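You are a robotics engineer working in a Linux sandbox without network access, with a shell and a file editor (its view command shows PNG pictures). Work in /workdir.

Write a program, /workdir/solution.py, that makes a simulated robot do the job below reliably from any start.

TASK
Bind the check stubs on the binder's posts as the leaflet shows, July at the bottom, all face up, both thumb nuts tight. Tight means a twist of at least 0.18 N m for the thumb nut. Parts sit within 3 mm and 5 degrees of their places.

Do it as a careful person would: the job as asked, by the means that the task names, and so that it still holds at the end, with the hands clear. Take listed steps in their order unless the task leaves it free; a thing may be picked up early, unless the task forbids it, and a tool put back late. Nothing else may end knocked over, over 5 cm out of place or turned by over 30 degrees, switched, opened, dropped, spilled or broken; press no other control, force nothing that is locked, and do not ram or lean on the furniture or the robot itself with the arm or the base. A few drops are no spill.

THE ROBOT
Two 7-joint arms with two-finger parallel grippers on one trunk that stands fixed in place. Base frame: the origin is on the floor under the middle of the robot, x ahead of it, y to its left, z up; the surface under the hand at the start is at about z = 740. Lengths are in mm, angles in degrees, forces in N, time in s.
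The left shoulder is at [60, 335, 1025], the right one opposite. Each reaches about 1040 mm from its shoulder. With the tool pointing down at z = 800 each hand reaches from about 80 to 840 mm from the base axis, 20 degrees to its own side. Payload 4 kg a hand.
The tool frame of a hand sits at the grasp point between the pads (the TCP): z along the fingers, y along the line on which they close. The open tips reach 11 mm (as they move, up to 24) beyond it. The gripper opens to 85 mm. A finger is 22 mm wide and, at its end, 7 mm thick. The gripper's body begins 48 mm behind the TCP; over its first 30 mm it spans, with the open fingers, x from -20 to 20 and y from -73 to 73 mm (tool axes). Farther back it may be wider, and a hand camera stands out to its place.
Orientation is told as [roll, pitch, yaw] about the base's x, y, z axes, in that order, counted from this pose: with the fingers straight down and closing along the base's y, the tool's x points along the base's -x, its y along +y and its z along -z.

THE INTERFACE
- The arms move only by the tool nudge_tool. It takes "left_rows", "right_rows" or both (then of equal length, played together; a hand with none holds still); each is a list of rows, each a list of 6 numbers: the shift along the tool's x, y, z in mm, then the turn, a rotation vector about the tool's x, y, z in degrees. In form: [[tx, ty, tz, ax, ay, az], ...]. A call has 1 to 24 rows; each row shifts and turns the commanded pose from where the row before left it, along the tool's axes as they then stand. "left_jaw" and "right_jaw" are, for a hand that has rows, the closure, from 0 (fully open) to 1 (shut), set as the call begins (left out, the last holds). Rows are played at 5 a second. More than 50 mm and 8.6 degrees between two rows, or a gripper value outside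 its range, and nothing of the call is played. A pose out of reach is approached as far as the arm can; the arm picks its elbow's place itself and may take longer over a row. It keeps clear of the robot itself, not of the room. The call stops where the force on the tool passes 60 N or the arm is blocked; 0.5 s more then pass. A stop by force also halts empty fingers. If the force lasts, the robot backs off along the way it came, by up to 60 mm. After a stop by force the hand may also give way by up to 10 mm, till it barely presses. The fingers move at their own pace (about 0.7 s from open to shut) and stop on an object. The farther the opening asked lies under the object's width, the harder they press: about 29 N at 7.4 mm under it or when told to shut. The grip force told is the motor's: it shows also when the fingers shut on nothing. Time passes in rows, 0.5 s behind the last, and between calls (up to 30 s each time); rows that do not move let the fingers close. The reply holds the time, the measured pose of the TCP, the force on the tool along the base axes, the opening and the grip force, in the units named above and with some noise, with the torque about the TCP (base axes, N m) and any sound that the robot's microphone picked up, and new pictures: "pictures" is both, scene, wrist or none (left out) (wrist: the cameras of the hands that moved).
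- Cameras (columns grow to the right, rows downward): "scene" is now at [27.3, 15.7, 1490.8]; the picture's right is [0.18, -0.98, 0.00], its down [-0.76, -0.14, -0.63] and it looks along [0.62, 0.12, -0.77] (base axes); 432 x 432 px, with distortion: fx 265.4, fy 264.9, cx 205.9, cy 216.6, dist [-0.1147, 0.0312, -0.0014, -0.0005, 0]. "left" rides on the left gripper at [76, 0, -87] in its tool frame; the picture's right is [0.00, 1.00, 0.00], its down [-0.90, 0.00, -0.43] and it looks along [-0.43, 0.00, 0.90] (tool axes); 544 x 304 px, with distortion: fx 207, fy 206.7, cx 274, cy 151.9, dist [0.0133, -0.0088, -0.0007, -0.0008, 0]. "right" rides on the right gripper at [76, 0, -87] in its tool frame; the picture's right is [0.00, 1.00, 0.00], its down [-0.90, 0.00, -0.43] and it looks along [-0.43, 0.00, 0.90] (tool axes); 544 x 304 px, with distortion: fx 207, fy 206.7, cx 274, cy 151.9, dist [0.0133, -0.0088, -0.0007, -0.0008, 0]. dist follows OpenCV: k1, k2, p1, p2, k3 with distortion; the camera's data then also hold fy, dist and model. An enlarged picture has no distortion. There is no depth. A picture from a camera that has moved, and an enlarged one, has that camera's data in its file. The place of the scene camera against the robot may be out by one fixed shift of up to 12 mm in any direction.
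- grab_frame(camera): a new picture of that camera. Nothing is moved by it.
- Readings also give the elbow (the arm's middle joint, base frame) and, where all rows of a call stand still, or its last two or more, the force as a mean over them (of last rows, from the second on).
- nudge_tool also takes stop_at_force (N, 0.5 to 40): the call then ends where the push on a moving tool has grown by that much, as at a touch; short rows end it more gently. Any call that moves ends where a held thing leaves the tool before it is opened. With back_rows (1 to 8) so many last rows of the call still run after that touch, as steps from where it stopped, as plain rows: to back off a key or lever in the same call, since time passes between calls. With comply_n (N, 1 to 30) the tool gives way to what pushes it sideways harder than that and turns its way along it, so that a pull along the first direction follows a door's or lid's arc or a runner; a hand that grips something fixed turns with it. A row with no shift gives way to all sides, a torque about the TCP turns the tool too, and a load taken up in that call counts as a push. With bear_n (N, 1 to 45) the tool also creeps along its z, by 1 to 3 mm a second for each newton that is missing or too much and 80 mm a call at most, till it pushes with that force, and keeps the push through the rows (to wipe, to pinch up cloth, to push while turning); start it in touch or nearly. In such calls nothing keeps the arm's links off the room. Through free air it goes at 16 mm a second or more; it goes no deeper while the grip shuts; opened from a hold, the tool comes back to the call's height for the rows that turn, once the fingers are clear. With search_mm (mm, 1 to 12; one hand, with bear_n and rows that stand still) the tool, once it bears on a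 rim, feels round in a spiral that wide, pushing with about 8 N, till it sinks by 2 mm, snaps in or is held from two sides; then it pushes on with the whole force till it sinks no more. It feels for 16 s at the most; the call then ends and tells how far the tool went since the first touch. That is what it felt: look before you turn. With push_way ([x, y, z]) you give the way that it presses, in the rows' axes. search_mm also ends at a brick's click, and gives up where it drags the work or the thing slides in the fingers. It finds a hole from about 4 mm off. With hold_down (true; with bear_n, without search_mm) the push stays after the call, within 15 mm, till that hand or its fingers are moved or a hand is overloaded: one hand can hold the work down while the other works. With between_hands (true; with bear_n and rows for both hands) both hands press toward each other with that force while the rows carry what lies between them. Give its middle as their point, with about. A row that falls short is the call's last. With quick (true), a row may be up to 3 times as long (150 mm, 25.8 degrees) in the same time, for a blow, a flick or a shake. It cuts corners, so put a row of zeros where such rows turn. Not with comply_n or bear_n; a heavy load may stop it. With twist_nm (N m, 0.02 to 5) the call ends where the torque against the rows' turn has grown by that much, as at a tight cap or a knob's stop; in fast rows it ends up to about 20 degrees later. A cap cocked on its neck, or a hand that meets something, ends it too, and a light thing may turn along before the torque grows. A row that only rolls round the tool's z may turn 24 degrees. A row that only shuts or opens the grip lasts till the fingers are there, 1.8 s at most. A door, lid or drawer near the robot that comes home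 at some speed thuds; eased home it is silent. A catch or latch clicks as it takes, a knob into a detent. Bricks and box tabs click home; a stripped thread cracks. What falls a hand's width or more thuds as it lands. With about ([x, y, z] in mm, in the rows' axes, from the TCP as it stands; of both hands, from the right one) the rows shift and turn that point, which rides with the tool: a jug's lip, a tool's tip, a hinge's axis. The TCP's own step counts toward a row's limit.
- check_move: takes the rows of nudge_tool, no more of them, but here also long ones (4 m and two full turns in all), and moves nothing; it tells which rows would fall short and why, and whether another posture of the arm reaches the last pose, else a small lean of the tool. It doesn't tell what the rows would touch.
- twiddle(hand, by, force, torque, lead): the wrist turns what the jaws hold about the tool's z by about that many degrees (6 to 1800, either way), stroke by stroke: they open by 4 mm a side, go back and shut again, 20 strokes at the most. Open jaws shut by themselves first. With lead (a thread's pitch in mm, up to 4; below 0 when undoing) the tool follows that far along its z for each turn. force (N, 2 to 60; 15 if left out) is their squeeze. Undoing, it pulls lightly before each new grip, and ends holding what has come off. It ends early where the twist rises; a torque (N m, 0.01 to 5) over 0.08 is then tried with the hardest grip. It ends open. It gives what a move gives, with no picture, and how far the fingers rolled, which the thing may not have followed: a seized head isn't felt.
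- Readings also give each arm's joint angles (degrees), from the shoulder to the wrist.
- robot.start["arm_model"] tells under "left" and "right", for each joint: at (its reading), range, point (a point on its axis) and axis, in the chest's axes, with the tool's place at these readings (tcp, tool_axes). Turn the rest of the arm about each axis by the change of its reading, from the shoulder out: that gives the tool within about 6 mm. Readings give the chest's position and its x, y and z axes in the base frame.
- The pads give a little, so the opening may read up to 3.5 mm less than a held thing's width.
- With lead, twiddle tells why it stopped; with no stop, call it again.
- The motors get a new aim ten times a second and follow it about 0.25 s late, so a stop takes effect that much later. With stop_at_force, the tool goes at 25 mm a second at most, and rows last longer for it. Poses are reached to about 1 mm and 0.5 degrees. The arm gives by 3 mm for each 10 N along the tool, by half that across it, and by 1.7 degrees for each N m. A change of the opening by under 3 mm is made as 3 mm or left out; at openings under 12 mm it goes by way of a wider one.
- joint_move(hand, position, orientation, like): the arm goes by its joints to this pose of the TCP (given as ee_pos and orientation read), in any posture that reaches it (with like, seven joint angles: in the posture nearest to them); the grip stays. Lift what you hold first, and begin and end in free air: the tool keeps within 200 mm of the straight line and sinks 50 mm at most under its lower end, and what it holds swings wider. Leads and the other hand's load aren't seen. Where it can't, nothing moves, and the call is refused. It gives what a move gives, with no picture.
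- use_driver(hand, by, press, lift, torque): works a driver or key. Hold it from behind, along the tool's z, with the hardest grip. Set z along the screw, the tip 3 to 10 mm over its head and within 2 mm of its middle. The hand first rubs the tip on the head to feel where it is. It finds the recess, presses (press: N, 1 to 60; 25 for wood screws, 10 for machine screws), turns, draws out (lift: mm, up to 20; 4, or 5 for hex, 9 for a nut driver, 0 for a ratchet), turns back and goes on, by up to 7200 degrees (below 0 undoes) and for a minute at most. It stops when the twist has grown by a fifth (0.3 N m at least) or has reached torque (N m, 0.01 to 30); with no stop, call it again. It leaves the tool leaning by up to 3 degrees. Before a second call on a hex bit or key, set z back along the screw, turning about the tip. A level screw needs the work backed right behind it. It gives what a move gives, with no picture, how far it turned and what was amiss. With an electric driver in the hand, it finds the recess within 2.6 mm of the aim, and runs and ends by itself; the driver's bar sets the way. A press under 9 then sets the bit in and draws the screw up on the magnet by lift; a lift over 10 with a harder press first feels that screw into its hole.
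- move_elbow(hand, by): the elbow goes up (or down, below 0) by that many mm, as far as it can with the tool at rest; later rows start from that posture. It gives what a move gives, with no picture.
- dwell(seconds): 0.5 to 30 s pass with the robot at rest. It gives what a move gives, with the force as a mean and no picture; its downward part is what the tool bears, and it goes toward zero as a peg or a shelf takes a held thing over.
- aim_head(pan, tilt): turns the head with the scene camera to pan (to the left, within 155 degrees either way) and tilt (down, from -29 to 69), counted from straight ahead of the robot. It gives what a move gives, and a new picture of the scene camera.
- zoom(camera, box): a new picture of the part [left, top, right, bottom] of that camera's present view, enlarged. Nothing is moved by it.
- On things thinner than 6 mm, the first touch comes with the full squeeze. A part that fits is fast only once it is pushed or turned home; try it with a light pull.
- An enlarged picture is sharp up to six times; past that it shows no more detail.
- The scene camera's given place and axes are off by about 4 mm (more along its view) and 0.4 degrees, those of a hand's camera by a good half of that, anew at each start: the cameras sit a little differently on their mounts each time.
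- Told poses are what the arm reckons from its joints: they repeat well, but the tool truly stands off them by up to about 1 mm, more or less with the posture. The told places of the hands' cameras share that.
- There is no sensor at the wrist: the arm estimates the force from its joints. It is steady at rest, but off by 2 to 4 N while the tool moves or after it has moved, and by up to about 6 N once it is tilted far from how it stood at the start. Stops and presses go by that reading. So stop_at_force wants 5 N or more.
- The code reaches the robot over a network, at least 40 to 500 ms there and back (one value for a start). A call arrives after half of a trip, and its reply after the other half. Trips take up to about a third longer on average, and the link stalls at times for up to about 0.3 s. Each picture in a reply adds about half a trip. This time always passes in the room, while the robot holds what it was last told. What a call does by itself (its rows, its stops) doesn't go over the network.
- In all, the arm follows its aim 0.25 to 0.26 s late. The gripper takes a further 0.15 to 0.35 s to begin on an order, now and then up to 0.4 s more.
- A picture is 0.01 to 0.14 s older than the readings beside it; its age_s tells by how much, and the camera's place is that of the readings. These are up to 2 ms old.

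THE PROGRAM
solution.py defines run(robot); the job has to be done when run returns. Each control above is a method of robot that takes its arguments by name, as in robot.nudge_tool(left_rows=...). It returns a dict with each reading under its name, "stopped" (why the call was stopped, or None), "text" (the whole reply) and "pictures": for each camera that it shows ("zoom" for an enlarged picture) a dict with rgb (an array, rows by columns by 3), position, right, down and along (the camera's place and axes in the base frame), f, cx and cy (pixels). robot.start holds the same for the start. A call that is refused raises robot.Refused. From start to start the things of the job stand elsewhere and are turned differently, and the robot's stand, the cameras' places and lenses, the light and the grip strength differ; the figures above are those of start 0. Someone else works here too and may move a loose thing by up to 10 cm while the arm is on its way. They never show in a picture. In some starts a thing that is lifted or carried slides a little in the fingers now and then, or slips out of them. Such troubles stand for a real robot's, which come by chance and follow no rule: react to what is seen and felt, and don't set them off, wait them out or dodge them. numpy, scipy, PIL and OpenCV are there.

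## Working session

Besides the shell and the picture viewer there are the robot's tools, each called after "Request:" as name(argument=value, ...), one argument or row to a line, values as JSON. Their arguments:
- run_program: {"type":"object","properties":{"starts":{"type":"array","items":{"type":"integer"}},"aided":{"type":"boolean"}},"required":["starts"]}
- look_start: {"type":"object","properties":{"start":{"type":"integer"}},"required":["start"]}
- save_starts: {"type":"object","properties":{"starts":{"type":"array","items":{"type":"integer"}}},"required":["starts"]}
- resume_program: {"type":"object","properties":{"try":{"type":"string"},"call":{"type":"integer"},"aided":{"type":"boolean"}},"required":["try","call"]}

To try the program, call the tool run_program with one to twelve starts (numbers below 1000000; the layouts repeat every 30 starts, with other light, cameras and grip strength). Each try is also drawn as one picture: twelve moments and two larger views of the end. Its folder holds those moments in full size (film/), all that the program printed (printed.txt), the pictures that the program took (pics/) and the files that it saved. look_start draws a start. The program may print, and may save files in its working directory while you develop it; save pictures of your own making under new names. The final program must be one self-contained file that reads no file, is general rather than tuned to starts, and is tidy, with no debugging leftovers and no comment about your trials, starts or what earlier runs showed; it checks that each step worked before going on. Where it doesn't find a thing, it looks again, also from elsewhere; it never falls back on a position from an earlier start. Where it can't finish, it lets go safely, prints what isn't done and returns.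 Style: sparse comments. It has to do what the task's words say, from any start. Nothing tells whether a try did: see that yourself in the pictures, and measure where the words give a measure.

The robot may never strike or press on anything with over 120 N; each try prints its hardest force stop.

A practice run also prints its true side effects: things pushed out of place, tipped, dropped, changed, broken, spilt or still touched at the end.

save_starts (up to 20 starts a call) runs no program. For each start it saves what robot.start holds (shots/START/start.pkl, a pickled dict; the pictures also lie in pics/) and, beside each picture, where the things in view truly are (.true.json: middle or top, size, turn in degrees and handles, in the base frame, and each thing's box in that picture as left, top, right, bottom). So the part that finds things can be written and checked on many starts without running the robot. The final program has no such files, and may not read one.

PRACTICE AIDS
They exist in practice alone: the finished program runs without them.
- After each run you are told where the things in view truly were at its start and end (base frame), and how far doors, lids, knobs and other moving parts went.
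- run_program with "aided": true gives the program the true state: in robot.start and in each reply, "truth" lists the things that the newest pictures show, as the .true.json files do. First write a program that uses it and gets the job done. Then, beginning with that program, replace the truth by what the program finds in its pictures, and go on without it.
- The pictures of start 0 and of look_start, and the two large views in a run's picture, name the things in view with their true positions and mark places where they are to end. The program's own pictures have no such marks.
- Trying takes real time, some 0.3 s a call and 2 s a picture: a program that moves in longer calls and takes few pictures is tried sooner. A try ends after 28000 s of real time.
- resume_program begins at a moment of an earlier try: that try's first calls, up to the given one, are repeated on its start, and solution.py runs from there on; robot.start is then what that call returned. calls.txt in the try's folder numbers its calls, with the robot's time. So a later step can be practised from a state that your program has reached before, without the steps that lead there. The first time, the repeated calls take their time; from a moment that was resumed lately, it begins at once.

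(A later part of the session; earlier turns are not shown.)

Request:
run_program(
  starts=[210,211,212,213,214,215,216,217,218,219,228,239],
  aided=false,
)

```text
start 210: the program ran to its end; ended at 1256 s after 711 calls; force stops 0; side effects: none; picture: runs/067_start210/film.png
truly, at the start (base frame, mm): binder back middle [516.0, 87.0, 790.0], turned -113.0 degrees; july stub bundle middle [473.0, -256.0, 757.0], turned -84.0 degrees; august stub bundle middle [368.0, 445.0, 757.0], turned -91.0 degrees; september stub bundle middle [371.0, -108.0, 757.0], turned -88.0 degrees; third quarter divider middle [457.0, 283.0, 753.0], turned -88.0 degrees; october stub bundle middle [460.0, 443.0, 757.0], turned -90.0 degrees; november stub bundle middle [381.0, -262.0, 757.0], turned -87.0 degrees; december stub bundle middle [365.0, 291.0, 757.0], turned -94.0 degrees; fourth quarter divider middle [464.0, -108.0, 753.0], turned -84.0 degrees; binder cover middle [552.0, 441.0, 754.0], turned -91.0 degrees; post washer middle [555.0, 354.0, 747.0], turned 99.0 degrees; post washer middle [591.0, 381.0, 747.0], turned -2.0 degrees; thumb nut middle [556.0, -116.0, 751.0], turned 94.0 degrees; thumb nut middle [559.0, -238.0, 751.0], turned -163.0 degrees; right stub tray middle [468.0, -182.0, 746.0], turned -86.0 degrees; left stub tray middle [458.0, 363.0, 746.0], turned -91.0 degrees
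truly, at the end (base frame, mm): binder back middle [515.0, 88.0, 790.0], turned -118.0 degrees; july stub bundle middle [515.0, 88.0, 753.0], turned -118.0 degrees; august stub bundle middle [515.0, 88.0, 764.0], turned -118.0 degrees; september stub bundle middle [515.0, 87.0, 775.0], turned -118.0 degrees; third quarter divider middle [512.0, 82.0, 781.0], turned -118.0 degrees; october stub bundle middle [515.0, 87.0, 788.0], turned -118.0 degrees; november stub bundle middle [515.0, 88.0, 799.0], turned -118.0 degrees; december stub bundle middle [515.0, 87.0, 810.0], turned -118.0 degrees; fourth quarter divider middle [512.0, 82.0, 816.0], turned -117.0 degrees; binder cover middle [516.0, 88.0, 819.0], turned -118.0 degrees; post washer middle [510.0, 45.0, 824.0], turned 67.0 degrees; post washer middle [548.0, 116.0, 824.0], turned -29.0 degrees; thumb nut middle [511.0, 45.0, 834.0], turned -62.0 degrees; thumb nut middle [548.0, 116.0, 834.0], turned 116.0 degrees; left stub tray middle [458.0, 363.0, 746.0], turned -91.0 degrees; right stub tray middle [468.0, -182.0, 746.0], turned -86.0 degrees
Trying again: the cover is not in place

start 211: the program ran to its end; ended at 1674 s after 779 calls; force stops 0; side effects: none; picture: runs/067_start211/film.png
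truly, at the start (base frame, mm): binder back middle [428.0, 13.0, 790.0], turned 71.0 degrees; july stub bundle middle [403.0, -325.0, 757.0], turned -87.0 degrees; august stub bundle middle [328.0, 350.0, 757.0], turned -90.0 degrees; september stub bundle middle [308.0, -172.0, 757.0], turned -91.0 degrees; third quarter divider middle [420.0, 190.0, 753.0], turned -87.0 degrees; october stub bundle middle [420.0, 350.0, 757.0], turned -89.0 degrees; november stub bundle middle [311.0, -326.0, 757.0], turned -90.0 degrees; december stub bundle middle [328.0, 196.0, 757.0], turned -93.0 degrees; fourth quarter divider middle [401.0, -177.0, 753.0], turned -87.0 degrees; binder cover middle [512.0, 350.0, 754.0], turned -90.0 degrees; post washer middle [652.0, 302.0, 743.0], turned -130.0 degrees; post washer middle [509.0, 204.0, 747.0], turned -105.0 degrees; thumb nut middle [627.0, -250.0, 747.0], turned -7.0 degrees; thumb nut middle [471.0, -265.0, 751.0], turned -76.0 degrees; right stub tray middle [402.0, -251.0, 746.0], turned -89.0 degrees; left stub tray middle [420.0, 270.0, 746.0], turned -90.0 degrees
truly, at the end (base frame, mm): binder back middle [426.0, 14.0, 790.0], turned 70.0 degrees; july stub bundle middle [425.0, 14.0, 753.0], turned 70.0 degrees; august stub bundle middle [425.0, 14.0, 764.0], turned 70.0 degrees; september stub bundle middle [426.0, 14.0, 775.0], turned 70.0 degrees; third quarter divider middle [428.0, 19.0, 781.0], turned 70.0 degrees; october stub bundle middle [426.0, 14.0, 788.0], turned 71.0 degrees; november stub bundle middle [425.0, 13.0, 799.0], turned 70.0 degrees; december stub bundle middle [426.0, 13.0, 810.0], turned 70.0 degrees; fourth quarter divider middle [428.0, 19.0, 816.0], turned 71.0 degrees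; binder cover middle [426.0, 13.0, 819.0], turned 70.0 degrees; post washer middle [424.0, 56.0, 824.0], turned -178.0 degrees; post washer middle [397.0, -19.0, 824.0], turned -139.0 degrees; thumb nut middle [424.0, 57.0, 834.0], turned -124.0 degrees; thumb nut middle [397.0, -19.0, 834.0], turned -158.0 degrees; left stub tray middle [420.0, 270.0, 746.0], turned -90.0 degrees; right stub tray middle [402.0, -251.0, 746.0], turned -89.0 degrees
Trying again: no grip on the washer

start 212: the program ran to its end; ended at 1088 s after 623 calls; force stops 0; side effects: none; picture: runs/067_start212/film.png
truly, at the start (base frame, mm): binder back middle [518.0, 96.0, 790.0], turned -145.0 degrees; july stub bundle middle [493.0, -248.0, 757.0], turned -89.0 degrees; august stub bundle middle [378.0, 447.0, 757.0], turned -92.0 degrees; september stub bundle middle [403.0, -92.0, 757.0], turned -93.0 degrees; third quarter divider middle [464.0, 283.0, 753.0], turned -89.0 degrees; october stub bundle middle [470.0, 443.0, 757.0], turned -91.0 degrees; november stub bundle middle [401.0, -246.0, 757.0], turned -92.0 degrees; december stub bundle middle [372.0, 293.0, 757.0], turned -95.0 degrees; fourth quarter divider middle [495.0, -100.0, 753.0], turned -89.0 degrees; binder cover middle [562.0, 439.0, 754.0], turned -92.0 degrees; post washer middle [564.0, 366.0, 747.0], turned -88.0 degrees; post washer middle [598.0, 326.0, 747.0], turned -63.0 degrees; thumb nut middle [570.0, -111.0, 751.0], turned 71.0 degrees; thumb nut middle [560.0, -274.0, 751.0], turned -88.0 degrees; right stub tray middle [494.0, -174.0, 746.0], turned -91.0 degrees; left stub tray middle [467.0, 363.0, 746.0], turned -92.0 degrees
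truly, at the end (base frame, mm): binder back middle [522.0, 95.0, 790.0], turned -148.0 degrees; july stub bundle middle [523.0, 94.0, 753.0], turned -148.0 degrees; august stub bundle middle [522.0, 96.0, 764.0], turned -148.0 degrees; september stub bundle middle [522.0, 96.0, 775.0], turned -148.0 degrees; third quarter divider middle [517.0, 92.0, 781.0], turned -148.0 degrees; october stub bundle middle [522.0, 96.0, 788.0], turned -148.0 degrees; november stub bundle middle [522.0, 95.0, 799.0], turned -148.0 degrees; december stub bundle middle [521.0, 95.0, 810.0], turned -148.0 degrees; fourth quarter divider middle [517.0, 92.0, 816.0], turned -148.0 degrees; binder cover middle [522.0, 96.0, 819.0], turned -148.0 degrees; post washer middle [496.0, 60.0, 824.0], turned -126.0 degrees; post washer middle [564.0, 102.0, 824.0], turned -96.0 degrees; thumb nut middle [564.0, 102.0, 834.0], turned -1.0 degrees; thumb nut middle [496.0, 60.0, 834.0], turned 136.0 degrees; left stub tray middle [467.0, 363.0, 746.0], turned -92.0 degrees; right stub tray middle [494.0, -174.0, 746.0], turned -91.0 degrees

start 213: the program ran to its end; ended at 1493 s after 895 calls; force stops 0; side effects: none; picture: runs/067_start213/film.png
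truly, at the start (base frame, mm): binder back middle [550.0, 42.0, 790.0], turned -162.0 degrees; july stub bundle middle [565.0, -318.0, 757.0], turned -94.0 degrees; august stub bundle middle [485.0, 392.0, 757.0], turned -89.0 degrees; september stub bundle middle [489.0, -155.0, 757.0], turned -98.0 degrees; third quarter divider middle [580.0, 234.0, 753.0], turned -86.0 degrees; october stub bundle middle [577.0, 394.0, 757.0], turned -88.0 degrees; november stub bundle middle [474.0, -308.0, 757.0], turned -97.0 degrees; december stub bundle middle [488.0, 239.0, 757.0], turned -92.0 degrees; fourth quarter divider middle [581.0, -170.0, 753.0], turned -94.0 degrees; binder cover middle [669.0, 395.0, 754.0], turned -89.0 degrees; post washer middle [666.0, 182.0, 747.0], turned 2.0 degrees; thumb nut middle [679.0, -169.0, 751.0], turned -78.0 degrees; thumb nut middle [636.0, -372.0, 751.0], turned -121.0 degrees; right stub tray middle [573.0, -244.0, 746.0], turned -96.0 degrees; left stub tray middle [579.0, 314.0, 746.0], turned -89.0 degrees
truly, at the end (base frame, mm): binder back middle [550.0, 30.0, 790.0], turned -170.0 degrees; july stub bundle middle [550.0, 30.0, 753.0], turned -170.0 degrees; august stub bundle middle [550.0, 30.0, 764.0], turned -170.0 degrees; september stub bundle middle [550.0, 30.0, 775.0], turned -170.0 degrees; third quarter divider middle [544.0, 29.0, 781.0], turned -170.0 degrees; october stub bundle middle [549.0, 30.0, 788.0], turned -170.0 degrees; november stub bundle middle [549.0, 31.0, 799.0], turned -170.0 degrees; december stub bundle middle [549.0, 30.0, 810.0], turned -170.0 degrees; fourth quarter divider middle [543.0, 29.0, 816.0], turned -170.0 degrees; binder cover middle [550.0, 30.0, 819.0], turned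 -171.0 degrees; post washer middle [513.0, 8.0, 824.0], turned 152.0 degrees; post washer middle [592.0, 21.0, 824.0], turned -24.0 degrees; thumb nut middle [592.0, 21.0, 834.0], turned -158.0 degrees; thumb nut middle [513.0, 7.0, 834.0], turned 111.0 degrees; left stub tray middle [579.0, 314.0, 746.0], turned -89.0 degrees; right stub tray middle [573.0, -244.0, 746.0], turned -96.0 degrees
Trying again: the binder is not to be seen

start 214: the program ran to its end; ended at 1243 s after 699 calls; force stops 0; side effects: none; picture: runs/067_start214/film.png
truly, at the start (base frame, mm): binder back middle [624.0, -3.0, 790.0], turned -104.0 degrees; july stub bundle middle [570.0, -344.0, 757.0], turned -88.0 degrees; august stub bundle middle [478.0, 350.0, 757.0], turned -90.0 degrees; september stub bundle middle [478.0, -190.0, 757.0], turned -92.0 degrees; third quarter divider middle [570.0, 190.0, 753.0], turned -87.0 degrees; october stub bundle middle [570.0, 350.0, 757.0], turned -89.0 degrees; november stub bundle middle [478.0, -344.0, 757.0], turned -91.0 degrees; december stub bundle middle [478.0, 196.0, 757.0], turned -93.0 degrees; fourth quarter divider middle [570.0, -196.0, 753.0], turned -88.0 degrees; binder cover middle [662.0, 350.0, 754.0], turned -90.0 degrees; post washer middle [659.0, 125.0, 747.0], turned -164.0 degrees; post washer middle [733.0, 297.0, 743.0], turned 170.0 degrees; thumb nut middle [761.0, -307.0, 747.0], turned -86.0 degrees; thumb nut middle [681.0, -316.0, 751.0], turned -80.0 degrees; right stub tray middle [570.0, -270.0, 746.0], turned -90.0 degrees; left stub tray middle [570.0, 270.0, 746.0], turned -90.0 degrees
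truly, at the end (base frame, mm): binder back middle [628.0, -3.0, 790.0], turned -106.0 degrees; july stub bundle middle [628.0, -2.0, 753.0], turned -106.0 degrees; august stub bundle middle [628.0, -2.0, 764.0], turned -106.0 degrees; september stub bundle middle [628.0, -2.0, 775.0], turned -106.0 degrees; third quarter divider middle [626.0, -9.0, 781.0], turned -106.0 degrees; october stub bundle middle [627.0, -3.0, 788.0], turned -106.0 degrees; november stub bundle middle [628.0, -3.0, 799.0], turned -106.0 degrees; december stub bundle middle [627.0, -2.0, 810.0], turned -107.0 degrees; fourth quarter divider middle [626.0, -8.0, 816.0], turned -107.0 degrees; binder cover middle [627.0, -3.0, 819.0], turned -106.0 degrees; post washer middle [654.0, 31.0, 824.0], turned -164.0 degrees; thumb nut middle [654.0, 31.0, 834.0], turned -178.0 degrees; thumb nut middle [632.0, -46.0, 834.0], turned 143.0 degrees; right stub tray middle [570.0, -270.0, 746.0], turned -90.0 degrees; left stub tray middle [570.0, 270.0, 746.0], turned -90.0 degrees
Trying again: stopped in row 6 (right hand): the held thing left the tool; the commanded pose is now the measured one
Trying again: stopped in row 5 (left hand): the held thing left the tool; the commanded pose is now the measured one

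start 215: the program ran to its end; ended at 1118 s after 654 calls; force stops 0; side effects: none; picture: runs/067_start215/film.png
truly, at the start (base frame, mm): binder back middle [523.0, 31.0, 790.0], turned -21.0 degrees; july stub bundle middle [464.0, -334.0, 757.0], turned -89.0 degrees; august stub bundle middle [378.0, 350.0, 757.0], turned -90.0 degrees; september stub bundle middle [376.0, -178.0, 757.0], turned -93.0 degrees; third quarter divider middle [470.0, 190.0, 753.0], turned -87.0 degrees; october stub bundle middle [470.0, 350.0, 757.0], turned -89.0 degrees; november stub bundle middle [372.0, -332.0, 757.0], turned -92.0 degrees; december stub bundle middle [378.0, 196.0, 757.0], turned -93.0 degrees; fourth quarter divider middle [468.0, -186.0, 753.0], turned -89.0 degrees; binder cover middle [562.0, 350.0, 754.0], turned -90.0 degrees; post washer middle [546.0, 196.0, 747.0], turned 90.0 degrees; post washer middle [653.0, 250.0, 743.0], turned 40.0 degrees; thumb nut middle [579.0, -175.0, 751.0], turned -57.0 degrees; thumb nut middle [578.0, -359.0, 751.0], turned -125.0 degrees; right stub tray middle [466.0, -260.0, 746.0], turned -91.0 degrees; left stub tray middle [470.0, 270.0, 746.0], turned -90.0 degrees
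truly, at the end (base frame, mm): binder back middle [526.0, 34.0, 790.0], turned -22.0 degrees; july stub bundle middle [527.0, 34.0, 753.0], turned -22.0 degrees; august stub bundle middle [526.0, 33.0, 764.0], turned -22.0 degrees; september stub bundle middle [526.0, 34.0, 775.0], turned -22.0 degrees; third quarter divider middle [532.0, 32.0, 781.0], turned -21.0 degrees; october stub bundle middle [526.0, 34.0, 788.0], turned -22.0 degrees; november stub bundle middle [526.0, 34.0, 799.0], turned -22.0 degrees; december stub bundle middle [526.0, 34.0, 810.0], turned -21.0 degrees; fourth quarter divider middle [532.0, 32.0, 816.0], turned -22.0 degrees; binder cover middle [526.0, 33.0, 819.0], turned -21.0 degrees; post washer middle [569.0, 33.0, 824.0], turned 73.0 degrees; post washer middle [495.0, 63.0, 824.0], turned 19.0 degrees; thumb nut middle [495.0, 64.0, 834.0], turned -132.0 degrees; thumb nut middle [569.0, 34.0, 834.0], turned 113.0 degrees; left stub tray middle [470.0, 270.0, 746.0], turned -90.0 degrees; right stub tray middle [466.0, -260.0, 746.0], turned -91.0 degrees

start 216: the program ran to its end; ended at 1213 s after 622 calls; force stops 0; side effects: none; picture: runs/067_start216/film.png
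truly, at the start (base frame, mm): binder back middle [445.0, -84.0, 790.0], turned 32.0 degrees; july stub bundle middle [401.0, -448.0, 757.0], turned -84.0 degrees; august stub bundle middle [328.0, 250.0, 757.0], turned -90.0 degrees; september stub bundle middle [299.0, -300.0, 757.0], turned -88.0 degrees; third quarter divider middle [420.0, 90.0, 753.0], turned -87.0 degrees; october stub bundle middle [420.0, 250.0, 757.0], turned -89.0 degrees; november stub bundle middle [309.0, -453.0, 757.0], turned -87.0 degrees; december stub bundle middle [328.0, 96.0, 757.0], turned -93.0 degrees; fourth quarter divider middle [392.0, -300.0, 753.0], turned -84.0 degrees; binder cover middle [512.0, 250.0, 754.0], turned -90.0 degrees; post washer middle [590.0, 153.0, 743.0], turned -14.0 degrees; thumb nut middle [596.0, -327.0, 747.0], turned -158.0 degrees; thumb nut middle [460.0, -439.0, 751.0], turned -131.0 degrees; left stub tray middle [420.0, 170.0, 746.0], turned -90.0 degrees; right stub tray middle [396.0, -374.0, 746.0], turned -86.0 degrees; binder leaflet middle [738.0, -67.0, 873.0], turned -96.0 degrees
truly, at the end (base frame, mm): binder back middle [446.0, -83.0, 790.0], turned 30.0 degrees; july stub bundle middle [446.0, -82.0, 753.0], turned 30.0 degrees; august stub bundle middle [446.0, -83.0, 764.0], turned 30.0 degrees; september stub bundle middle [447.0, -83.0, 775.0], turned 30.0 degrees; third quarter divider middle [452.0, -80.0, 781.0], turned 30.0 degrees; october stub bundle middle [446.0, -82.0, 788.0], turned 30.0 degrees; november stub bundle middle [446.0, -83.0, 799.0], turned 30.0 degrees; december stub bundle middle [446.0, -83.0, 810.0], turned 30.0 degrees; fourth quarter divider middle [451.0, -80.0, 816.0], turned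 30.0 degrees; binder cover middle [447.0, -83.0, 819.0], turned 30.0 degrees; post washer middle [403.0, -89.0, 824.0], turned -47.0 degrees; thumb nut middle [403.0, -89.0, 834.0], turned 125.0 degrees; thumb nut middle [473.0, -49.0, 834.0], turned 165.0 degrees; right stub tray middle [396.0, -374.0, 746.0], turned -86.0 degrees; left stub tray middle [420.0, 170.0, 746.0], turned -90.0 degrees

start 217: the program ran to its end; ended at 1400 s after 739 calls; force stops 0; side effects: none; picture: runs/067_start217/film.png
truly, at the start (base frame, mm): binder back middle [533.0, 62.0, 790.0], turned -160.0 degrees; july stub bundle middle [512.0, -273.0, 757.0], turned -89.0 degrees; august stub bundle middle [416.0, 395.0, 757.0], turned -92.0 degrees; september stub bundle middle [422.0, -118.0, 757.0], turned -93.0 degrees; third quarter divider middle [503.0, 232.0, 753.0], turned -89.0 degrees; october stub bundle middle [508.0, 392.0, 757.0], turned -91.0 degrees; november stub bundle middle [420.0, -272.0, 757.0], turned -92.0 degrees; december stub bundle middle [411.0, 242.0, 757.0], turned -95.0 degrees; fourth quarter divider middle [514.0, -125.0, 753.0], turned -89.0 degrees; binder cover middle [600.0, 389.0, 754.0], turned -92.0 degrees; post washer middle [663.0, 226.0, 743.0], turned 109.0 degrees; post washer middle [741.0, 356.0, 743.0], turned 39.0 degrees; thumb nut middle [753.0, -275.0, 747.0], turned 123.0 degrees; thumb nut middle [608.0, -306.0, 751.0], turned 177.0 degrees; right stub tray middle [513.0, -199.0, 746.0], turned -91.0 degrees; left stub tray middle [505.0, 312.0, 746.0], turned -92.0 degrees
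truly, at the end (base frame, mm): binder back middle [533.0, 61.0, 790.0], turned -163.0 degrees; july stub bundle middle [534.0, 61.0, 753.0], turned -163.0 degrees; august stub bundle middle [533.0, 60.0, 764.0], turned -163.0 degrees; september stub bundle middle [532.0, 60.0, 775.0], turned -163.0 degrees; third quarter divider middle [527.0, 59.0, 781.0], turned -163.0 degrees; october stub bundle middle [533.0, 61.0, 788.0], turned -163.0 degrees; november stub bundle middle [533.0, 60.0, 799.0], turned -163.0 degrees; december stub bundle middle [534.0, 61.0, 810.0], turned -163.0 degrees; fourth quarter divider middle [527.0, 59.0, 816.0], turned -164.0 degrees; binder cover middle [533.0, 61.0, 819.0], turned -163.0 degrees; post washer middle [576.0, 57.0, 824.0], turned 89.0 degrees; post washer middle [499.0, 34.0, 824.0], turned -2.0 degrees; thumb nut middle [500.0, 34.0, 834.0], turned -7.0 degrees; thumb nut middle [576.0, 57.0, 834.0], turned 113.0 degrees; left stub tray middle [505.0, 312.0, 746.0], turned -92.0 degrees; right stub tray middle [513.0, -199.0, 746.0], turned -91.0 degrees
Trying again: the cover is not in place

start 218: the program ran to its end; ended at 1219 s after 687 calls; force stops 0; side effects: none; picture: runs/067_start218/film.png
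truly, at the start (base frame, mm): binder back middle [522.0, -64.0, 790.0], turned -81.0 degrees; july stub bundle middle [498.0, -409.0, 757.0], turned -90.0 degrees; august stub bundle middle [418.0, 286.0, 757.0], turned -92.0 degrees; september stub bundle middle [411.0, -252.0, 757.0], turned -94.0 degrees; third quarter divider middle [504.0, 122.0, 753.0], turned -89.0 degrees; october stub bundle middle [510.0, 282.0, 757.0], turned -91.0 degrees; november stub bundle middle [406.0, -406.0, 757.0], turned -93.0 degrees; december stub bundle middle [412.0, 132.0, 757.0], turned -95.0 degrees; fourth quarter divider middle [503.0, -261.0, 753.0], turned -90.0 degrees; binder cover middle [602.0, 279.0, 754.0], turned -92.0 degrees; post washer middle [741.0, 210.0, 743.0], turned 85.0 degrees; post washer middle [699.0, 228.0, 743.0], turned -65.0 degrees; thumb nut middle [601.0, -214.0, 751.0], turned -36.0 degrees; thumb nut middle [555.0, -416.0, 751.0], turned 88.0 degrees; right stub tray middle [500.0, -335.0, 746.0], turned -92.0 degrees; left stub tray middle [507.0, 202.0, 746.0], turned -92.0 degrees
truly, at the end (base frame, mm): binder back middle [523.0, -67.0, 790.0], turned -84.0 degrees; july stub bundle middle [523.0, -67.0, 753.0], turned -84.0 degrees; august stub bundle middle [523.0, -66.0, 764.0], turned -84.0 degrees; september stub bundle middle [523.0, -66.0, 775.0], turned -85.0 degrees; third quarter divider middle [524.0, -72.0, 781.0], turned -85.0 degrees; october stub bundle middle [523.0, -67.0, 788.0], turned -84.0 degrees; november stub bundle middle [523.0, -67.0, 799.0], turned -84.0 degrees; december stub bundle middle [523.0, -67.0, 810.0], turned -84.0 degrees; fourth quarter divider middle [523.0, -72.0, 816.0], turned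 -85.0 degrees; binder cover middle [523.0, -66.0, 819.0], turned -84.0 degrees; post washer middle [543.0, -105.0, 824.0], turned 52.0 degrees; post washer middle [535.0, -25.0, 824.0], turned -101.0 degrees; thumb nut middle [543.0, -105.0, 834.0], turned 179.0 degrees; thumb nut middle [535.0, -25.0, 834.0], turned 4.0 degrees; right stub tray middle [500.0, -335.0, 746.0], turned -92.0 degrees; left stub tray middle [507.0, 202.0, 746.0], turned -92.0 degrees
Trying again: stopped in row 6 (left hand): the held thing left the tool; the commanded pose is now the measured one

start 219: the program ran to its end; ended at 1453 s after 753 calls; force stops 0; side effects: none; picture: runs/067_start219/film.png
truly, at the start (base frame, mm): binder back middle [479.0, 57.0, 790.0], turned 141.0 degrees; july stub bundle middle [460.0, -324.0, 757.0], turned -94.0 degrees; august stub bundle middle [369.0, 407.0, 757.0], turned -93.0 degrees; september stub bundle middle [384.0, -162.0, 757.0], turned -98.0 degrees; third quarter divider middle [454.0, 243.0, 753.0], turned -90.0 degrees; october stub bundle middle [461.0, 403.0, 757.0], turned -92.0 degrees; november stub bundle middle [368.0, -315.0, 757.0], turned -97.0 degrees; december stub bundle middle [362.0, 253.0, 757.0], turned -96.0 degrees; fourth quarter divider middle [475.0, -177.0, 753.0], turned -94.0 degrees; binder cover middle [553.0, 399.0, 754.0], turned -93.0 degrees; post washer middle [763.0, 290.0, 743.0], turned -108.0 degrees; post washer middle [644.0, 231.0, 743.0], turned 102.0 degrees; thumb nut middle [592.0, -162.0, 751.0], turned 20.0 degrees; thumb nut middle [561.0, -245.0, 751.0], turned -73.0 degrees; right stub tray middle [467.0, -251.0, 746.0], turned -96.0 degrees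; left stub tray middle [458.0, 323.0, 746.0], turned -93.0 degrees
truly, at the end (base frame, mm): binder back middle [483.0, 55.0, 790.0], turned 137.0 degrees; july stub bundle middle [483.0, 55.0, 753.0], turned 138.0 degrees; august stub bundle middle [482.0, 55.0, 764.0], turned 138.0 degrees; september stub bundle middle [482.0, 56.0, 775.0], turned 138.0 degrees; third quarter divider middle [479.0, 59.0, 781.0], turned 137.0 degrees; october stub bundle middle [483.0, 55.0, 788.0], turned 137.0 degrees; november stub bundle middle [483.0, 55.0, 799.0], turned 137.0 degrees; december stub bundle middle [483.0, 55.0, 810.0], turned 137.0 degrees; fourth quarter divider middle [479.0, 59.0, 816.0], turned 137.0 degrees; binder cover middle [483.0, 55.0, 819.0], turned 137.0 degrees; post washer middle [442.0, 71.0, 824.0], turned -135.0 degrees; post washer middle [502.0, 16.0, 824.0], turned 68.0 degrees; thumb nut middle [443.0, 70.0, 834.0], turned -90.0 degrees; thumb nut middle [501.0, 16.0, 834.0], turned -161.0 degrees; left stub tray middle [458.0, 323.0, 746.0], turned -93.0 degrees; right stub tray middle [467.0, -251.0, 746.0], turned -96.0 degrees

start 228: the program ran to its end; ended at 1471 s after 790 calls; force stops 0; side effects: none; picture: runs/067_start228/film.png
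truly, at the start (base frame, mm): binder back middle [665.0, -1.0, 790.0], turned -74.0 degrees; july stub bundle middle [607.0, -358.0, 757.0], turned -93.0 degrees; august stub bundle middle [528.0, 350.0, 757.0], turned -90.0 degrees; september stub bundle middle [527.0, -197.0, 757.0], turned -97.0 degrees; third quarter divider middle [620.0, 190.0, 753.0], turned -87.0 degrees; october stub bundle middle [620.0, 350.0, 757.0], turned -89.0 degrees; november stub bundle middle [515.0, -350.0, 757.0], turned -96.0 degrees; december stub bundle middle [528.0, 196.0, 757.0], turned -93.0 degrees; fourth quarter divider middle [619.0, -210.0, 753.0], turned -93.0 degrees; binder cover middle [712.0, 350.0, 754.0], turned -90.0 degrees; post washer middle [829.0, 258.0, 743.0], turned -89.0 degrees; post washer middle [723.0, 182.0, 747.0], turned 158.0 degrees; thumb nut middle [707.0, -196.0, 751.0], turned 72.0 degrees; thumb nut middle [669.0, -328.0, 751.0], turned -169.0 degrees; right stub tray middle [612.0, -284.0, 746.0], turned -95.0 degrees; left stub tray middle [620.0, 270.0, 746.0], turned -90.0 degrees
truly, at the end (base frame, mm): binder back middle [671.0, -1.0, 790.0], turned -80.0 degrees; july stub bundle middle [671.0, -1.0, 753.0], turned -80.0 degrees; august stub bundle middle [671.0, 0.0, 764.0], turned -80.0 degrees; september stub bundle middle [671.0, 0.0, 775.0], turned -80.0 degrees; third quarter divider middle [672.0, -7.0, 781.0], turned -80.0 degrees; october stub bundle middle [672.0, -1.0, 788.0], turned -80.0 degrees; november stub bundle middle [671.0, 0.0, 799.0], turned -80.0 degrees; december stub bundle middle [670.0, -1.0, 810.0], turned -80.0 degrees; fourth quarter divider middle [673.0, -6.0, 816.0], turned -80.0 degrees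; binder cover middle [671.0, -1.0, 819.0], turned -80.0 degrees; post washer middle [694.0, -37.0, 824.0], turned -119.0 degrees; post washer middle [679.0, 41.0, 824.0], turned 129.0 degrees; thumb nut middle [694.0, -37.0, 834.0], turned -58.0 degrees; thumb nut middle [680.0, 41.0, 834.0], turned 118.0 degrees; right stub tray middle [612.0, -284.0, 746.0], turned -95.0 degrees; left stub tray middle [620.0, 271.0, 746.0], turned -90.0 degrees
Trying again: stopped in row 6 (left hand): the held thing left the tool; the commanded pose is now the measured one
Trying again: the way to the August stubs is blocked
Trying again: stopped in row 9 (left hand): the held thing left the tool; the commanded pose is now the measured one

start 239: the program ran to its end; ended at 1203 s after 637 calls; force stops 0; side effects: none; picture: runs/067_start239/film.png
truly, at the start (base frame, mm): binder back middle [551.0, -110.0, 790.0], turned 78.0 degrees; july stub bundle middle [520.0, -444.0, 757.0], turned -88.0 degrees; august stub bundle middle [426.0, 222.0, 757.0], turned -89.0 degrees; september stub bundle middle [428.0, -290.0, 757.0], turned -92.0 degrees; third quarter divider middle [521.0, 64.0, 753.0], turned -86.0 degrees; october stub bundle middle [518.0, 224.0, 757.0], turned -88.0 degrees; november stub bundle middle [428.0, -444.0, 757.0], turned -91.0 degrees; december stub bundle middle [429.0, 68.0, 757.0], turned -92.0 degrees; fourth quarter divider middle [520.0, -296.0, 753.0], turned -88.0 degrees; binder cover middle [610.0, 225.0, 754.0], turned -89.0 degrees; post washer middle [636.0, 87.0, 747.0], turned 138.0 degrees; post washer middle [824.0, 121.0, 743.0], turned 36.0 degrees; thumb nut middle [607.0, -334.0, 751.0], turned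 105.0 degrees; thumb nut middle [640.0, -470.0, 751.0], turned -6.0 degrees; left stub tray middle [519.0, 144.0, 746.0], turned -89.0 degrees; right stub tray middle [520.0, -370.0, 746.0], turned -90.0 degrees
truly, at the end (base frame, mm): binder back middle [553.0, -110.0, 790.0], turned 76.0 degrees; july stub bundle middle [552.0, -111.0, 753.0], turned 76.0 degrees; august stub bundle middle [554.0, -110.0, 764.0], turned 76.0 degrees; september stub bundle middle [552.0, -110.0, 775.0], turned 76.0 degrees; third quarter divider middle [555.0, -105.0, 781.0], turned 76.0 degrees; october stub bundle middle [552.0, -110.0, 788.0], turned 76.0 degrees; november stub bundle middle [553.0, -111.0, 799.0], turned 76.0 degrees; december stub bundle middle [552.0, -110.0, 810.0], turned 76.0 degrees; fourth quarter divider middle [554.0, -105.0, 816.0], turned 76.0 degrees; binder cover middle [552.0, -111.0, 819.0], turned 76.0 degrees; post washer middle [528.0, -145.0, 824.0], turned 111.0 degrees; post washer middle [547.0, -68.0, 824.0], turned 14.0 degrees; thumb nut middle [528.0, -145.0, 834.0], turned 22.0 degrees; thumb nut middle [547.0, -68.0, 834.0], turned -133.0 degrees; right stub tray middle [520.0, -370.0, 746.0], turned -90.0 degrees
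```

```bash
cd /workdir && for s in 210 211 212 213 214 215 216 217 218 219 228 239; do echo "== $s"; cat runs/067_start$s/printed.txt | head -20; done; ls runs/067_start214 runs/067_start214/film
```

```text
== 210
Trying again: the cover is not in place
== 211
Trying again: no grip on the washer
== 212
== 213
Trying again: the binder is not to be seen
== 214
Trying again: stopped in row 6 (right hand): the held thing left the tool; the commanded pose is now the measured one
Trying again: stopped in row 5 (left hand): the held thing left the tool; the commanded pose is now the measured one
== 215
== 216
== 217
Trying again: the cover is not in place
== 218
Trying again: stopped in row 6 (left hand): the held thing left the tool; the commanded pose is now the measured one
== 219
== 228
Trying again: stopped in row 6 (left hand): the held thing left the tool; the commanded pose is now the measured one
Trying again: the way to the August stubs is blocked
Trying again: stopped in row 9 (left hand): the held thing left the tool; the commanded pose is now the measured one
== 239
runs/067_start214:
calls.txt
film
film.png
pics
printed.txt
solution.py

runs/067_start214/film:
00_0s.png
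01_41s.png
02_97s.png
03_139s.png
04_224s.png
05_303s.png
06_470s.png
07_609s.png
08_750s.png
09_880s.png
10_1095s.png
11_1243s.png
```

View /workdir/runs/067_start214/film.png

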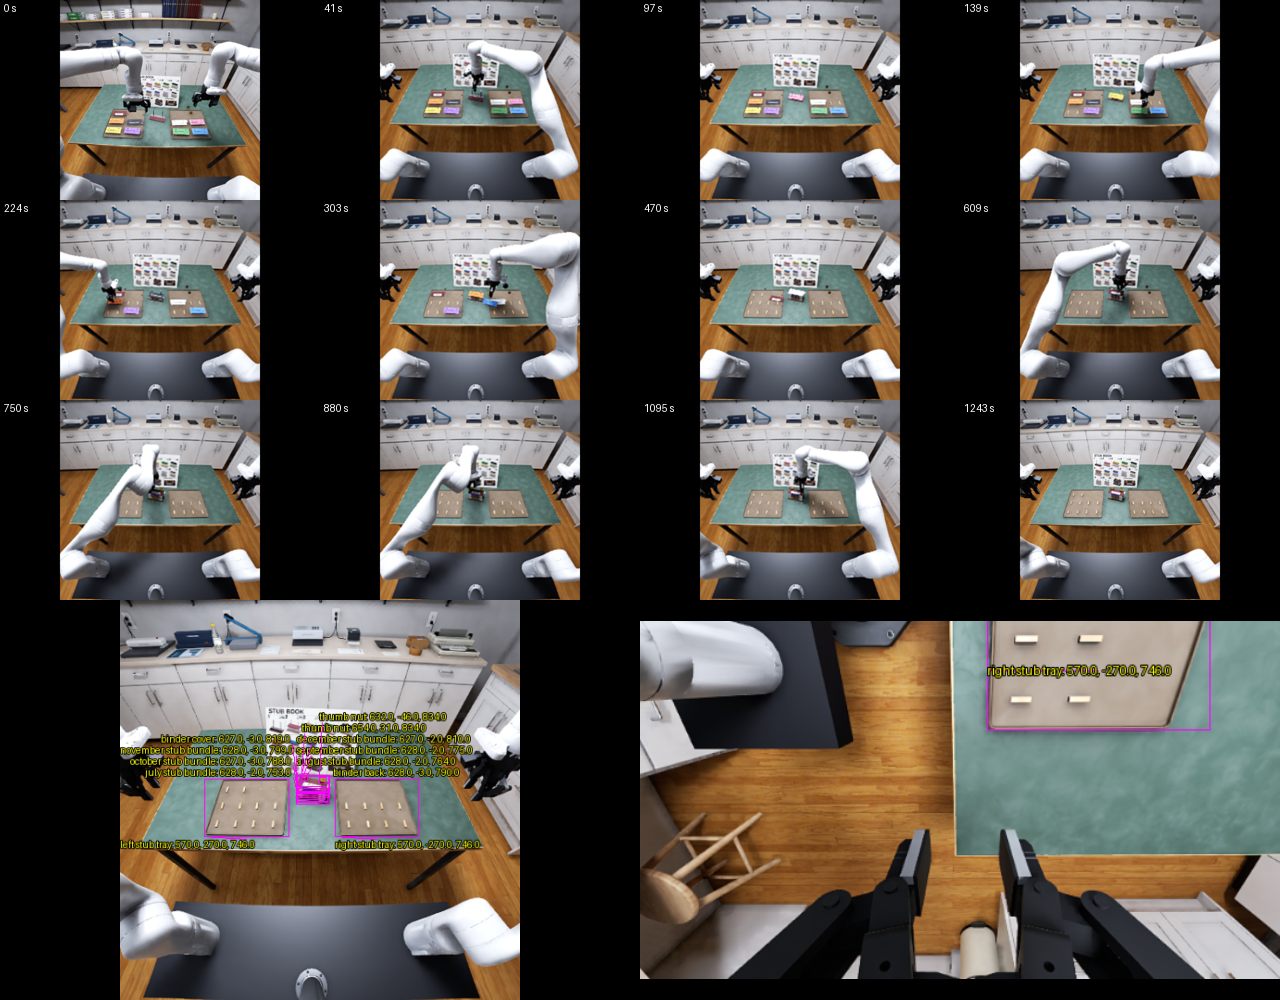

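```bash
cd /workdir && tail -40 runs/067_start214/calls.txt | cut -c1-260; grep -n "def " solution.py | sed -n 1,200p
```

```text
660 1171.3 s nudge_tool
661 1172.7 s nudge_tool
662 1174.5 s nudge_tool
663 1175.7 s nudge_tool
664 1176.9 s nudge_tool
665 1178.9 s nudge_tool
666 1180.3 s nudge_tool
667 1182.1 s nudge_tool
668 1183.3 s nudge_tool
669 1184.5 s nudge_tool
670 1186.5 s nudge_tool
671 1187.4 s nudge_tool
672 1189.3 s nudge_tool
673 1194.7 s nudge_tool
674 1196.5 s nudge_tool
675 1196.6 s zoom
676 1199.1 s nudge_tool
677 1199.4 s zoom
678 1201.0 s nudge_tool
679 1201.1 s zoom
680 1205.2 s nudge_tool
681 1209.4 s nudge_tool
682 1209.5 s zoom
683 1212.6 s nudge_tool
684 1212.7 s zoom
685 1214.4 s nudge_tool
686 1214.5 s zoom
687 1219.8 s nudge_tool
688 1221.0 s nudge_tool
689 1223.0 s nudge_tool
690 1224.0 s nudge_tool
691 1226.2 s nudge_tool
692 1231.6 s nudge_tool
693 1233.6 s nudge_tool
694 1233.7 s zoom
695 1237.0 s nudge_tool
696 1237.1 s zoom
697 1238.8 s nudge_tool
698 1238.9 s zoom
699 1243.2 s nudge_tool
28:def shift(x=0.0, y=0.0, z=0.0):
34:def turn(x=0.0, y=0.0, z=0.0):
40:def twist(step):
44:def untwist(pose):
48:def level(x, y, z, yaw=0.0):
52:def apply(pose, points):
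56:def yaw_of(pose):
60:def tilt_of(pose):
64:def lean_and_yaw(tool):
71:def unit(vectors):
75:def apart(a, b):
79:def closeness(a, b, width=20.0):
83:def wrap(angle):
93:def camera_pose(picture):
103:    def __init__(self, picture, fix=np.eye(4)):
114:    def project(self, points, pose=None):
125:    def intrinsics(self):
129:    def matrix(self):
132:    def inside(self, pixels):
135:    def sample(self, pixels):
140:    def patch(self, frame, half, res):
147:    def cast(self, frame, points):
152:    def grain(self, point):
159:def line(a, b, step=1.0):
165:def circle(radius, centre=(0, 0, 0), count=48, start=0.0, end=360.0):
171:def polygon(corners, step=2.0):
176:def rectangle(half_x, half_y, step=2.0):
180:def tone(rgb):
184:def detail(image):
189:def edge_field(image, seen, blur=1.0, floor=0.03):
199:def stencil(segments, res, half):
211:def match_map(view, frame, outline, reach, res, turns):
222:def peak_shift(index, shape, res):
226:def search(view, pose, outline, reach, res, turns=(0.0,)):
238:def peaks(values, spacing, count):
243:def candidates(view, frame, outline, reach, res, turns, spacing, count):
251:def colour_at(view, pose, points):
256:def colour_gap(a, b):
263:def edge_hits(view, pose, outline, span):
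287:def edge_errors(view, pose, hits, camera=None):
296:def fit(sights, pose, slack, spans):
308:        def errors(trial):
324:def crossing(sights):
331:def enlarge(robot, camera, pixels, size):
340:def exposure(whole, piece):
348:def panorama(robot, camera, whole, points, focal):
372:def grid(half_x, half_y, step):
377:def corners(pose, half, margin=0.0):
385:    def __init__(self, name, colour, thick, half=(62.5, 27.0), tab=0):
408:    def edges(self, view, pose):
411:    def ways_to_lie(self, view, guess):
432:    def __init__(self, name, colour, *tiers):
450:    def edges(self, view, pose):
464:    def ways_to_lie(self, view, guess):
474:def resting(part, guess):
481:def other_side(part, pose):
485:def upper_side(part, pose):
491:def make_sheets():
503:def make_rings():
508:def post_outline(view, tip):
520:def find_tip(view, tip, reach):
537:def find_leaflet(view):
555:def behind_leaflet(view, leaflet, points):
562:def leaflet_gap(leaflet, points):
571:    def __init__(self, top=Base, height=BASE_TOP, rings=()):
576:    def level_of(self, part):
580:    def plus(self, part, post):
585:    def gap(self, points):
593:    def top_edges(self):
600:    def outline(self):
612:    def to_face(self):
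617:def find_binder(view, leaflet, stack):
630:def find_trays(view):
635:def beyond_rim(tray, points):
640:def shove(tray, points, step):
647:def find_sheets(view, sheets, is_free):
662:def find_patches(view, leaflet, part):
682:def find_changes(view, earlier):
692:def plain_patches(view, colour):
706:def find_slanted(view, sheet):
723:def distinct(poses):
731:def is_brass(colour):
736:def find_rings(view, ring, plane, reach):
748:def flatten(pose, limit):
754:def best_match(view, poses, outline, reach, res, turns=(0.0,)):
758:def footprint(view, part, pose, half, res):
769:def is_printed(view, pose):
774:def shows_hub(view, nut, pose):
781:def looks_like(view, ring, pose):
795:def is_measurable(view, part, pose):
800:def refine(views, part, guess):
823:def locate(views, part, guess, reach):
837:def find_clutter(view, part, pose, others, rims):
853:    def at(points):
859:def hindrance(nearness):
871:def tip_reach(opening):
877:def profile(opening):
885:def hull(opening):
893:def hull_gap(opening, points):
902:def fingertips(opening):
910:    def __init__(self, robot, readings, name):
922:    def read(self, key):
926:    def pose(self):
932:    def load(self):
936:    def call(self, control, **arguments):
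941:    def play(self, rows, opening=None, **options):
958:    def azimuth(self, pose):
962:    def winding(self, pose):
966:    def upright(self, x, y, z, winding):
969:    def stretch(self, pose):
972:    def reaches(self, pose):
975:    def leaned(self, pose, pivot=None):
984:    def path(self, start, goal, speed):
995:    def rows(self, goals, speed):
1001:    def move(self, *goals, speed=200.0, opening=None, **options):
1007:    def roll(self, by, step, opening=None, **options):
1011:    def raised(self, pose, height):
1014:    def set_jaws(self, opening):
1019:    def home(self):
1024:    def holds(self, part):
1027:    def look(self, points=None):
1056:def is_upended(part, pose):
1061:def backed(part, tool, by):
1067:    def __init__(self, robot):
1081:    def detour(self, pose):
1086:    def travel(self, hand, goal, opening=None, height=CRUISE):
1096:    def carry(self, hand, goal):
1104:    def park(self):
1109:    def unwind(self, hand):
1115:    def nearest(self, pose):
1118:    def overhead(self, hand, pose, height):
1125:    def head_view(self):
1132:    def shifted(self, view):
1135:    def overviews(self):
1151:    def follow_trays(self, view):
1161:    def trays_in(self, view):
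1164:    def survey(self, view, from_head):
1171:        def is_free(pose):
1175:        def onto_stack(pose, height):
1180:        def is_near(pose):
1210:    def is_borne(self, part, pose, doubt=0.0):
1215:    def is_loose(self, part, pose):
1222:    def guesses(self, part):
1236:    def face(self):
1239:    def confirm_binder(self, sight, *stacks):
1252:    def sight_binder(self, hand):
1264:    def sight_posts(self, hand, posts=POSTS, reach=7, leeway=1.5):
1283:    def calibrate(self, hand, needed):
1292:        def errors(guess):
1307:    def sheet_grips(self, hand, sheet, pose):
1326:    def ring_grips(self, hand, ring, pose):
1347:    def room(self, points):
1351:    def crowding(self, tool, opening):
1358:    def best_grip(self, hand, part, pose, clutter=None):
1374:    def hand_for(self, part, pose):
1380:    def is_wanted(self, view, part, pose):
1392:    def clutter(self, view, part, pose):
1398:    def is_clear(self, tool, opening):
1401:    def viewpoint(self, hand, part, tool, lifts, backs):
1408:    def inspect(self, hand, part, guess):
1441:    def rubs(self, hand, part, pose):
1451:    def pushes(self, hand, sheet, pose, clutter):
1468:    def slide(self, hand, part, pose, grip):
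1478:        def cost(way):
1508:    def grasp(self, hand, part, tool):
1525:    def fetch(self, part):
1551:    def judge(self, hand, part, pose, short):
1569:    def turn_over(self, hand, part):
1595:    def set_down(self, hand, part, at_home=False):
1607:        def cost(place):
1619:    def let_go(self, part):
1632:    def put_back_strays(self, part):
1647:    def sight_held(self, hand, part, reach):
1669:    def seat(self, hand, part, post):
1674:        def cost(seat):
1682:    def deliver(self, hand, part, post):
1687:        def tool(lift, aside=(0, 0, 0)):
1691:        def sight_posts():
1718:    def lower(self, hand, part, tool):
1729:    def lies_right(self, hand, part, post, enough):
1747:    def is_seated(self, hand, part, post, pressed=False):
1752:        def sight():
1765:    def press(self, hand, part, post):
1780:    def try_mounting(self, part, post):
1793:    def mount(self, part, post=None):
1817:    def sight_nut(self, hand, post):
1834:    def stroke(self, hand, post, by, face):
1859:    def screw_down(self, hand, post):
1879:    def tighten(self, post):
1894:    def prepare(self):
1907:    def run(self):
1920:    def give_up(self, reason):
1935:def run(robot):
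```

```bash
cd /workdir && sed -n 1,26p solution.py; sed -n 1775,1940p solution.py; ls runs/067_start214/pics | head -5; ls runs/067_start214/pics | wc -l; ls runs/067_start214/pics | tail -8
```

```text
"""Binds check stubs, dividers, cover, washers and thumb nuts on a two-post binder."""
from contextlib import suppress
from functools import lru_cache
from itertools import product
from operator import itemgetter

import cv2
import numpy as np
from scipy import ndimage
from scipy.optimize import least_squares, linear_sum_assignment
from scipy.spatial.transform import Rotation

TABLE = 740.0
POST_TOP = TABLE + 100.0
BASE_TOP = TABLE + 7.5
BAR_TOP = TABLE + 12.0
NUT_START = POST_TOP - 7.0
POST_X = 40.0
POSTS = (-POST_X, POST_X)
HOLE_Y = 16.0
ON_EDGE = 58.0
MAROON = (140, 81, 92)
DOWN = np.diag([-1.0, 1.0, -1.0, 1.0])


# ---------------------------------------------------------------- poses (4 x 4, mm and degrees)
            hand.move(*(shift(*jiggle) @ hand.aim for jiggle in 3 * np.array(JIGGLES)[::-1]), speed=8, bear_n=5)
        left = hand.pose[2, 3] - down
        hand.move(hand.raised(hand.aim, CRUISE))
        return left < 2

    def try_mounting(self, part, post):
        for needed in (FIRM, FIRM, FAIR, FAIR, FAIR):
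            hand, grip, face_up = self.fetch(part)
            if grip >= needed and face_up:
                break
            self.set_down(self.turn_over(hand, part) if grip >= needed else hand, part)
        else:
            raise Trouble(f"no good grip on the {part.name}")
        self.deliver(hand, part, post)
        if not self.is_seated(hand, part, post):
            if not (self.press(hand, part, post) and self.is_seated(hand, part, post, pressed=True)):
                raise Trouble(f"the {part.name} is not in place")

    def mount(self, part, post=None):
        self.bad_grips, self.tried, self.failures, searches = [], [], 0, 0
        for attempt in range(TRIES):
            try:
                self.try_mounting(part, post)
                break
            except Trouble as trouble:
                print(f"Trying again: {trouble}")
                searches += isinstance(trouble, Missing)
                self.let_go(part)
                with suppress(Trouble):
                    if self.is_seated(self.nearest(self.binder), part, post):
                        break
                    if part in self.sheets and searches < 3 and (isinstance(trouble, Missing) or attempt % 4 == 2):
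                        self.put_back_strays(part)
                if searches == 3:
                    raise
        else:
            raise Trouble(f"the {part.name} could not be put on")
        self.done.append(part)
        self.stack = self.stack.plus(part, post)

    # The thumb nuts

    def sight_nut(self, hand, post):
        """Finds the binder anew and returns how high the nut's face is."""
        nut = self.nuts[0]
        self.confirm_binder(lambda: self.sight_binder(hand))
        place = self.binder @ shift(post, 0, 4)
        sights = []
        for height, back in ((CRUISE, 35), (CRUISE - 10, 0)):
            self.travel(hand, hand.upright(*place[:2, 3], height, 165) @ shift(-back), nut.gape)
            view = hand.look(corners(place, nut.half, 10))
            sights.append((view, search(view, place, nut.outline, 8, 0.3)[0]))
        pose = level(*crossing(sights), yaw_of(place))
        pose, quality = fit([(view, nut.outline) for view, _ in sights], pose, (5, 5, 5, 0, 0, 0), (1.5, 1, 0.6, 0.4))
        if quality < 0.5 or apart(pose, place) > 4:
            raise Trouble("the thumb nut is not on its post")
        self.binder = shift(*(pose[:2, 3] - place[:2, 3])) @ self.binder
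        return pose[2, 3]

    def stroke(self, hand, post, by, face):
        """Turns a nut while pressing the binder on the table; returns the twist and how far the jaws sank."""
        nut = self.nuts[0]
        wound = winding = hand.winding(hand.aim)
        while not 20 <= winding - by * hand.side <= 330:
            winding += 45 * hand.side
        if winding != wound:
            hand.roll((wound - winding) * hand.side, 23.5)
        centre = apply(self.binder, (post, 0, 0))[:2]
        tool = hand.upright(*centre, face + 14, winding)
        for _ in range(4):
            if hand.move(tool):
                raise Trouble("the hand cannot get at the thumb nut")
            if apart(hand.pose, tool) < 0.9 and abs(hand.pose[2, 3] - tool[2, 3]) < 1.5:
                break
        hand.play([STILL] * 4, 0.0)
        if not hand.holds(nut):
            raise Trouble("no grip on the thumb nut")
        push, before = float(np.clip(0.38 * hand.read("gripper_force"), 6, 13)), hand.pose[2, 3]
        hand.roll(by, 23.5 if by > 60 else 7, bear_n=push)
        held, sunk = hand.read("moment")[2], before - hand.pose[2, 3]
        hand.play([STILL] * 2, nut.gape + 1)
        hand.aim = hand.upright(*centre, hand.pose[2, 3] - push / 2, winding - by * hand.side)
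        return held - hand.read("moment")[2], sunk

    def screw_down(self, hand, post):
        """Screws a nut on in ever shorter strokes; returns whether it has come to a firm stop."""
        left = 360 * max(0.0, self.sight_nut(hand, post) - NUT_DOWN)
        self.travel(hand, hand.upright(*apply(self.binder, (post, 0, 40)), 175 + 135 * hand.side))
        torque, signs = 0.0, int(post in self.tight)
        for _ in range(30):
            if signs or left < 700 and torque > 0.2:
                by = 8
            elif left < 150 or torque > 0.09:
                by = 27
            else:
                by = 90 if left < 550 else 270
            torque, sunk = self.stroke(hand, post, by, NUT_DOWN + np.clip(left / 360, 0, 6))
            left -= by
            if left < 700:
                signs += int(torque >= 0.25) + int(sunk > 1.2 + by / 100)
            if signs >= 2 and torque >= 0.25 or signs >= 4 and torque >= 0.21:
                return True
        return False

    def tighten(self, post):
        hand = self.nearest(self.binder @ shift(post))
        for _ in range(4):
            try:
                if self.screw_down(hand, post) and self.sight_nut(hand, post) < NUT_DOWN + 1.8:
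                    self.tight.add(post)
                    return
            except Trouble as trouble:
                print(f"Trying again: {trouble}")
                hand.set_jaws(self.nuts[0].gape)
            self.tight.discard(post)
        raise Trouble("a thumb nut does not get tight")

    # The whole

    def prepare(self):
        for hand in self.hands:
            hand.home()
        view = self.head_view()
        self.binder = seen = find_binder(view, self.leaflet, self.stack)
        for hand in self.hands:
            if not any(self.calibrate(hand, needed) for needed in (8, 8, 7, 6)):
                raise Trouble("the posts are not to be seen")
        if seen is not None and apart(seen, self.binder) < 28:
            self.scene_shift = shift(*(self.binder[:2, 3] - seen[:2, 3]))
            self.leaflet = self.scene_shift @ self.leaflet
        self.survey(self.shifted(view), True)

    def run(self):
        self.prepare()
        for sheet in self.sheets:
            self.mount(sheet)
        self.before_rings = self.head_view()
        self.survey(self.before_rings, True)
        for rings in (self.washers, self.nuts):
            for ring, post in zip(rings, POSTS):
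                self.mount(ring, post)
        for post in POSTS + POSTS[:1]:
            self.tighten(post)
        self.park()

    def give_up(self, reason):
        print(f"Stopped: {reason}")
        for part in self.sheets + self.washers + self.nuts:
            if part not in self.done:
                print(f"Not done: putting on the {part.name}")
        for _ in set(POSTS) - self.tight:
            print("Not done: tightening a thumb nut")
        with suppress(Trouble, self.robot.Refused):
            for part in self.sheets + self.washers + self.nuts:
                if any(hand.holds(part) for hand in self.hands) and part not in self.done:
                    self.let_go(part)
            if self.leaflet is not None:
                self.park()


def run(robot):
    job = Job(robot)
    try:
        job.run()
    except Exception as trouble:
        job.give_up(trouble)
000_left.json
000_left.png
000_right.json
000_right.png
000_scene.json
414
743_zoom.json
743_zoom.png
751_zoom.json
751_zoom.png
753_zoom.json
753_zoom.png
755_zoom.json
755_zoom.png
```

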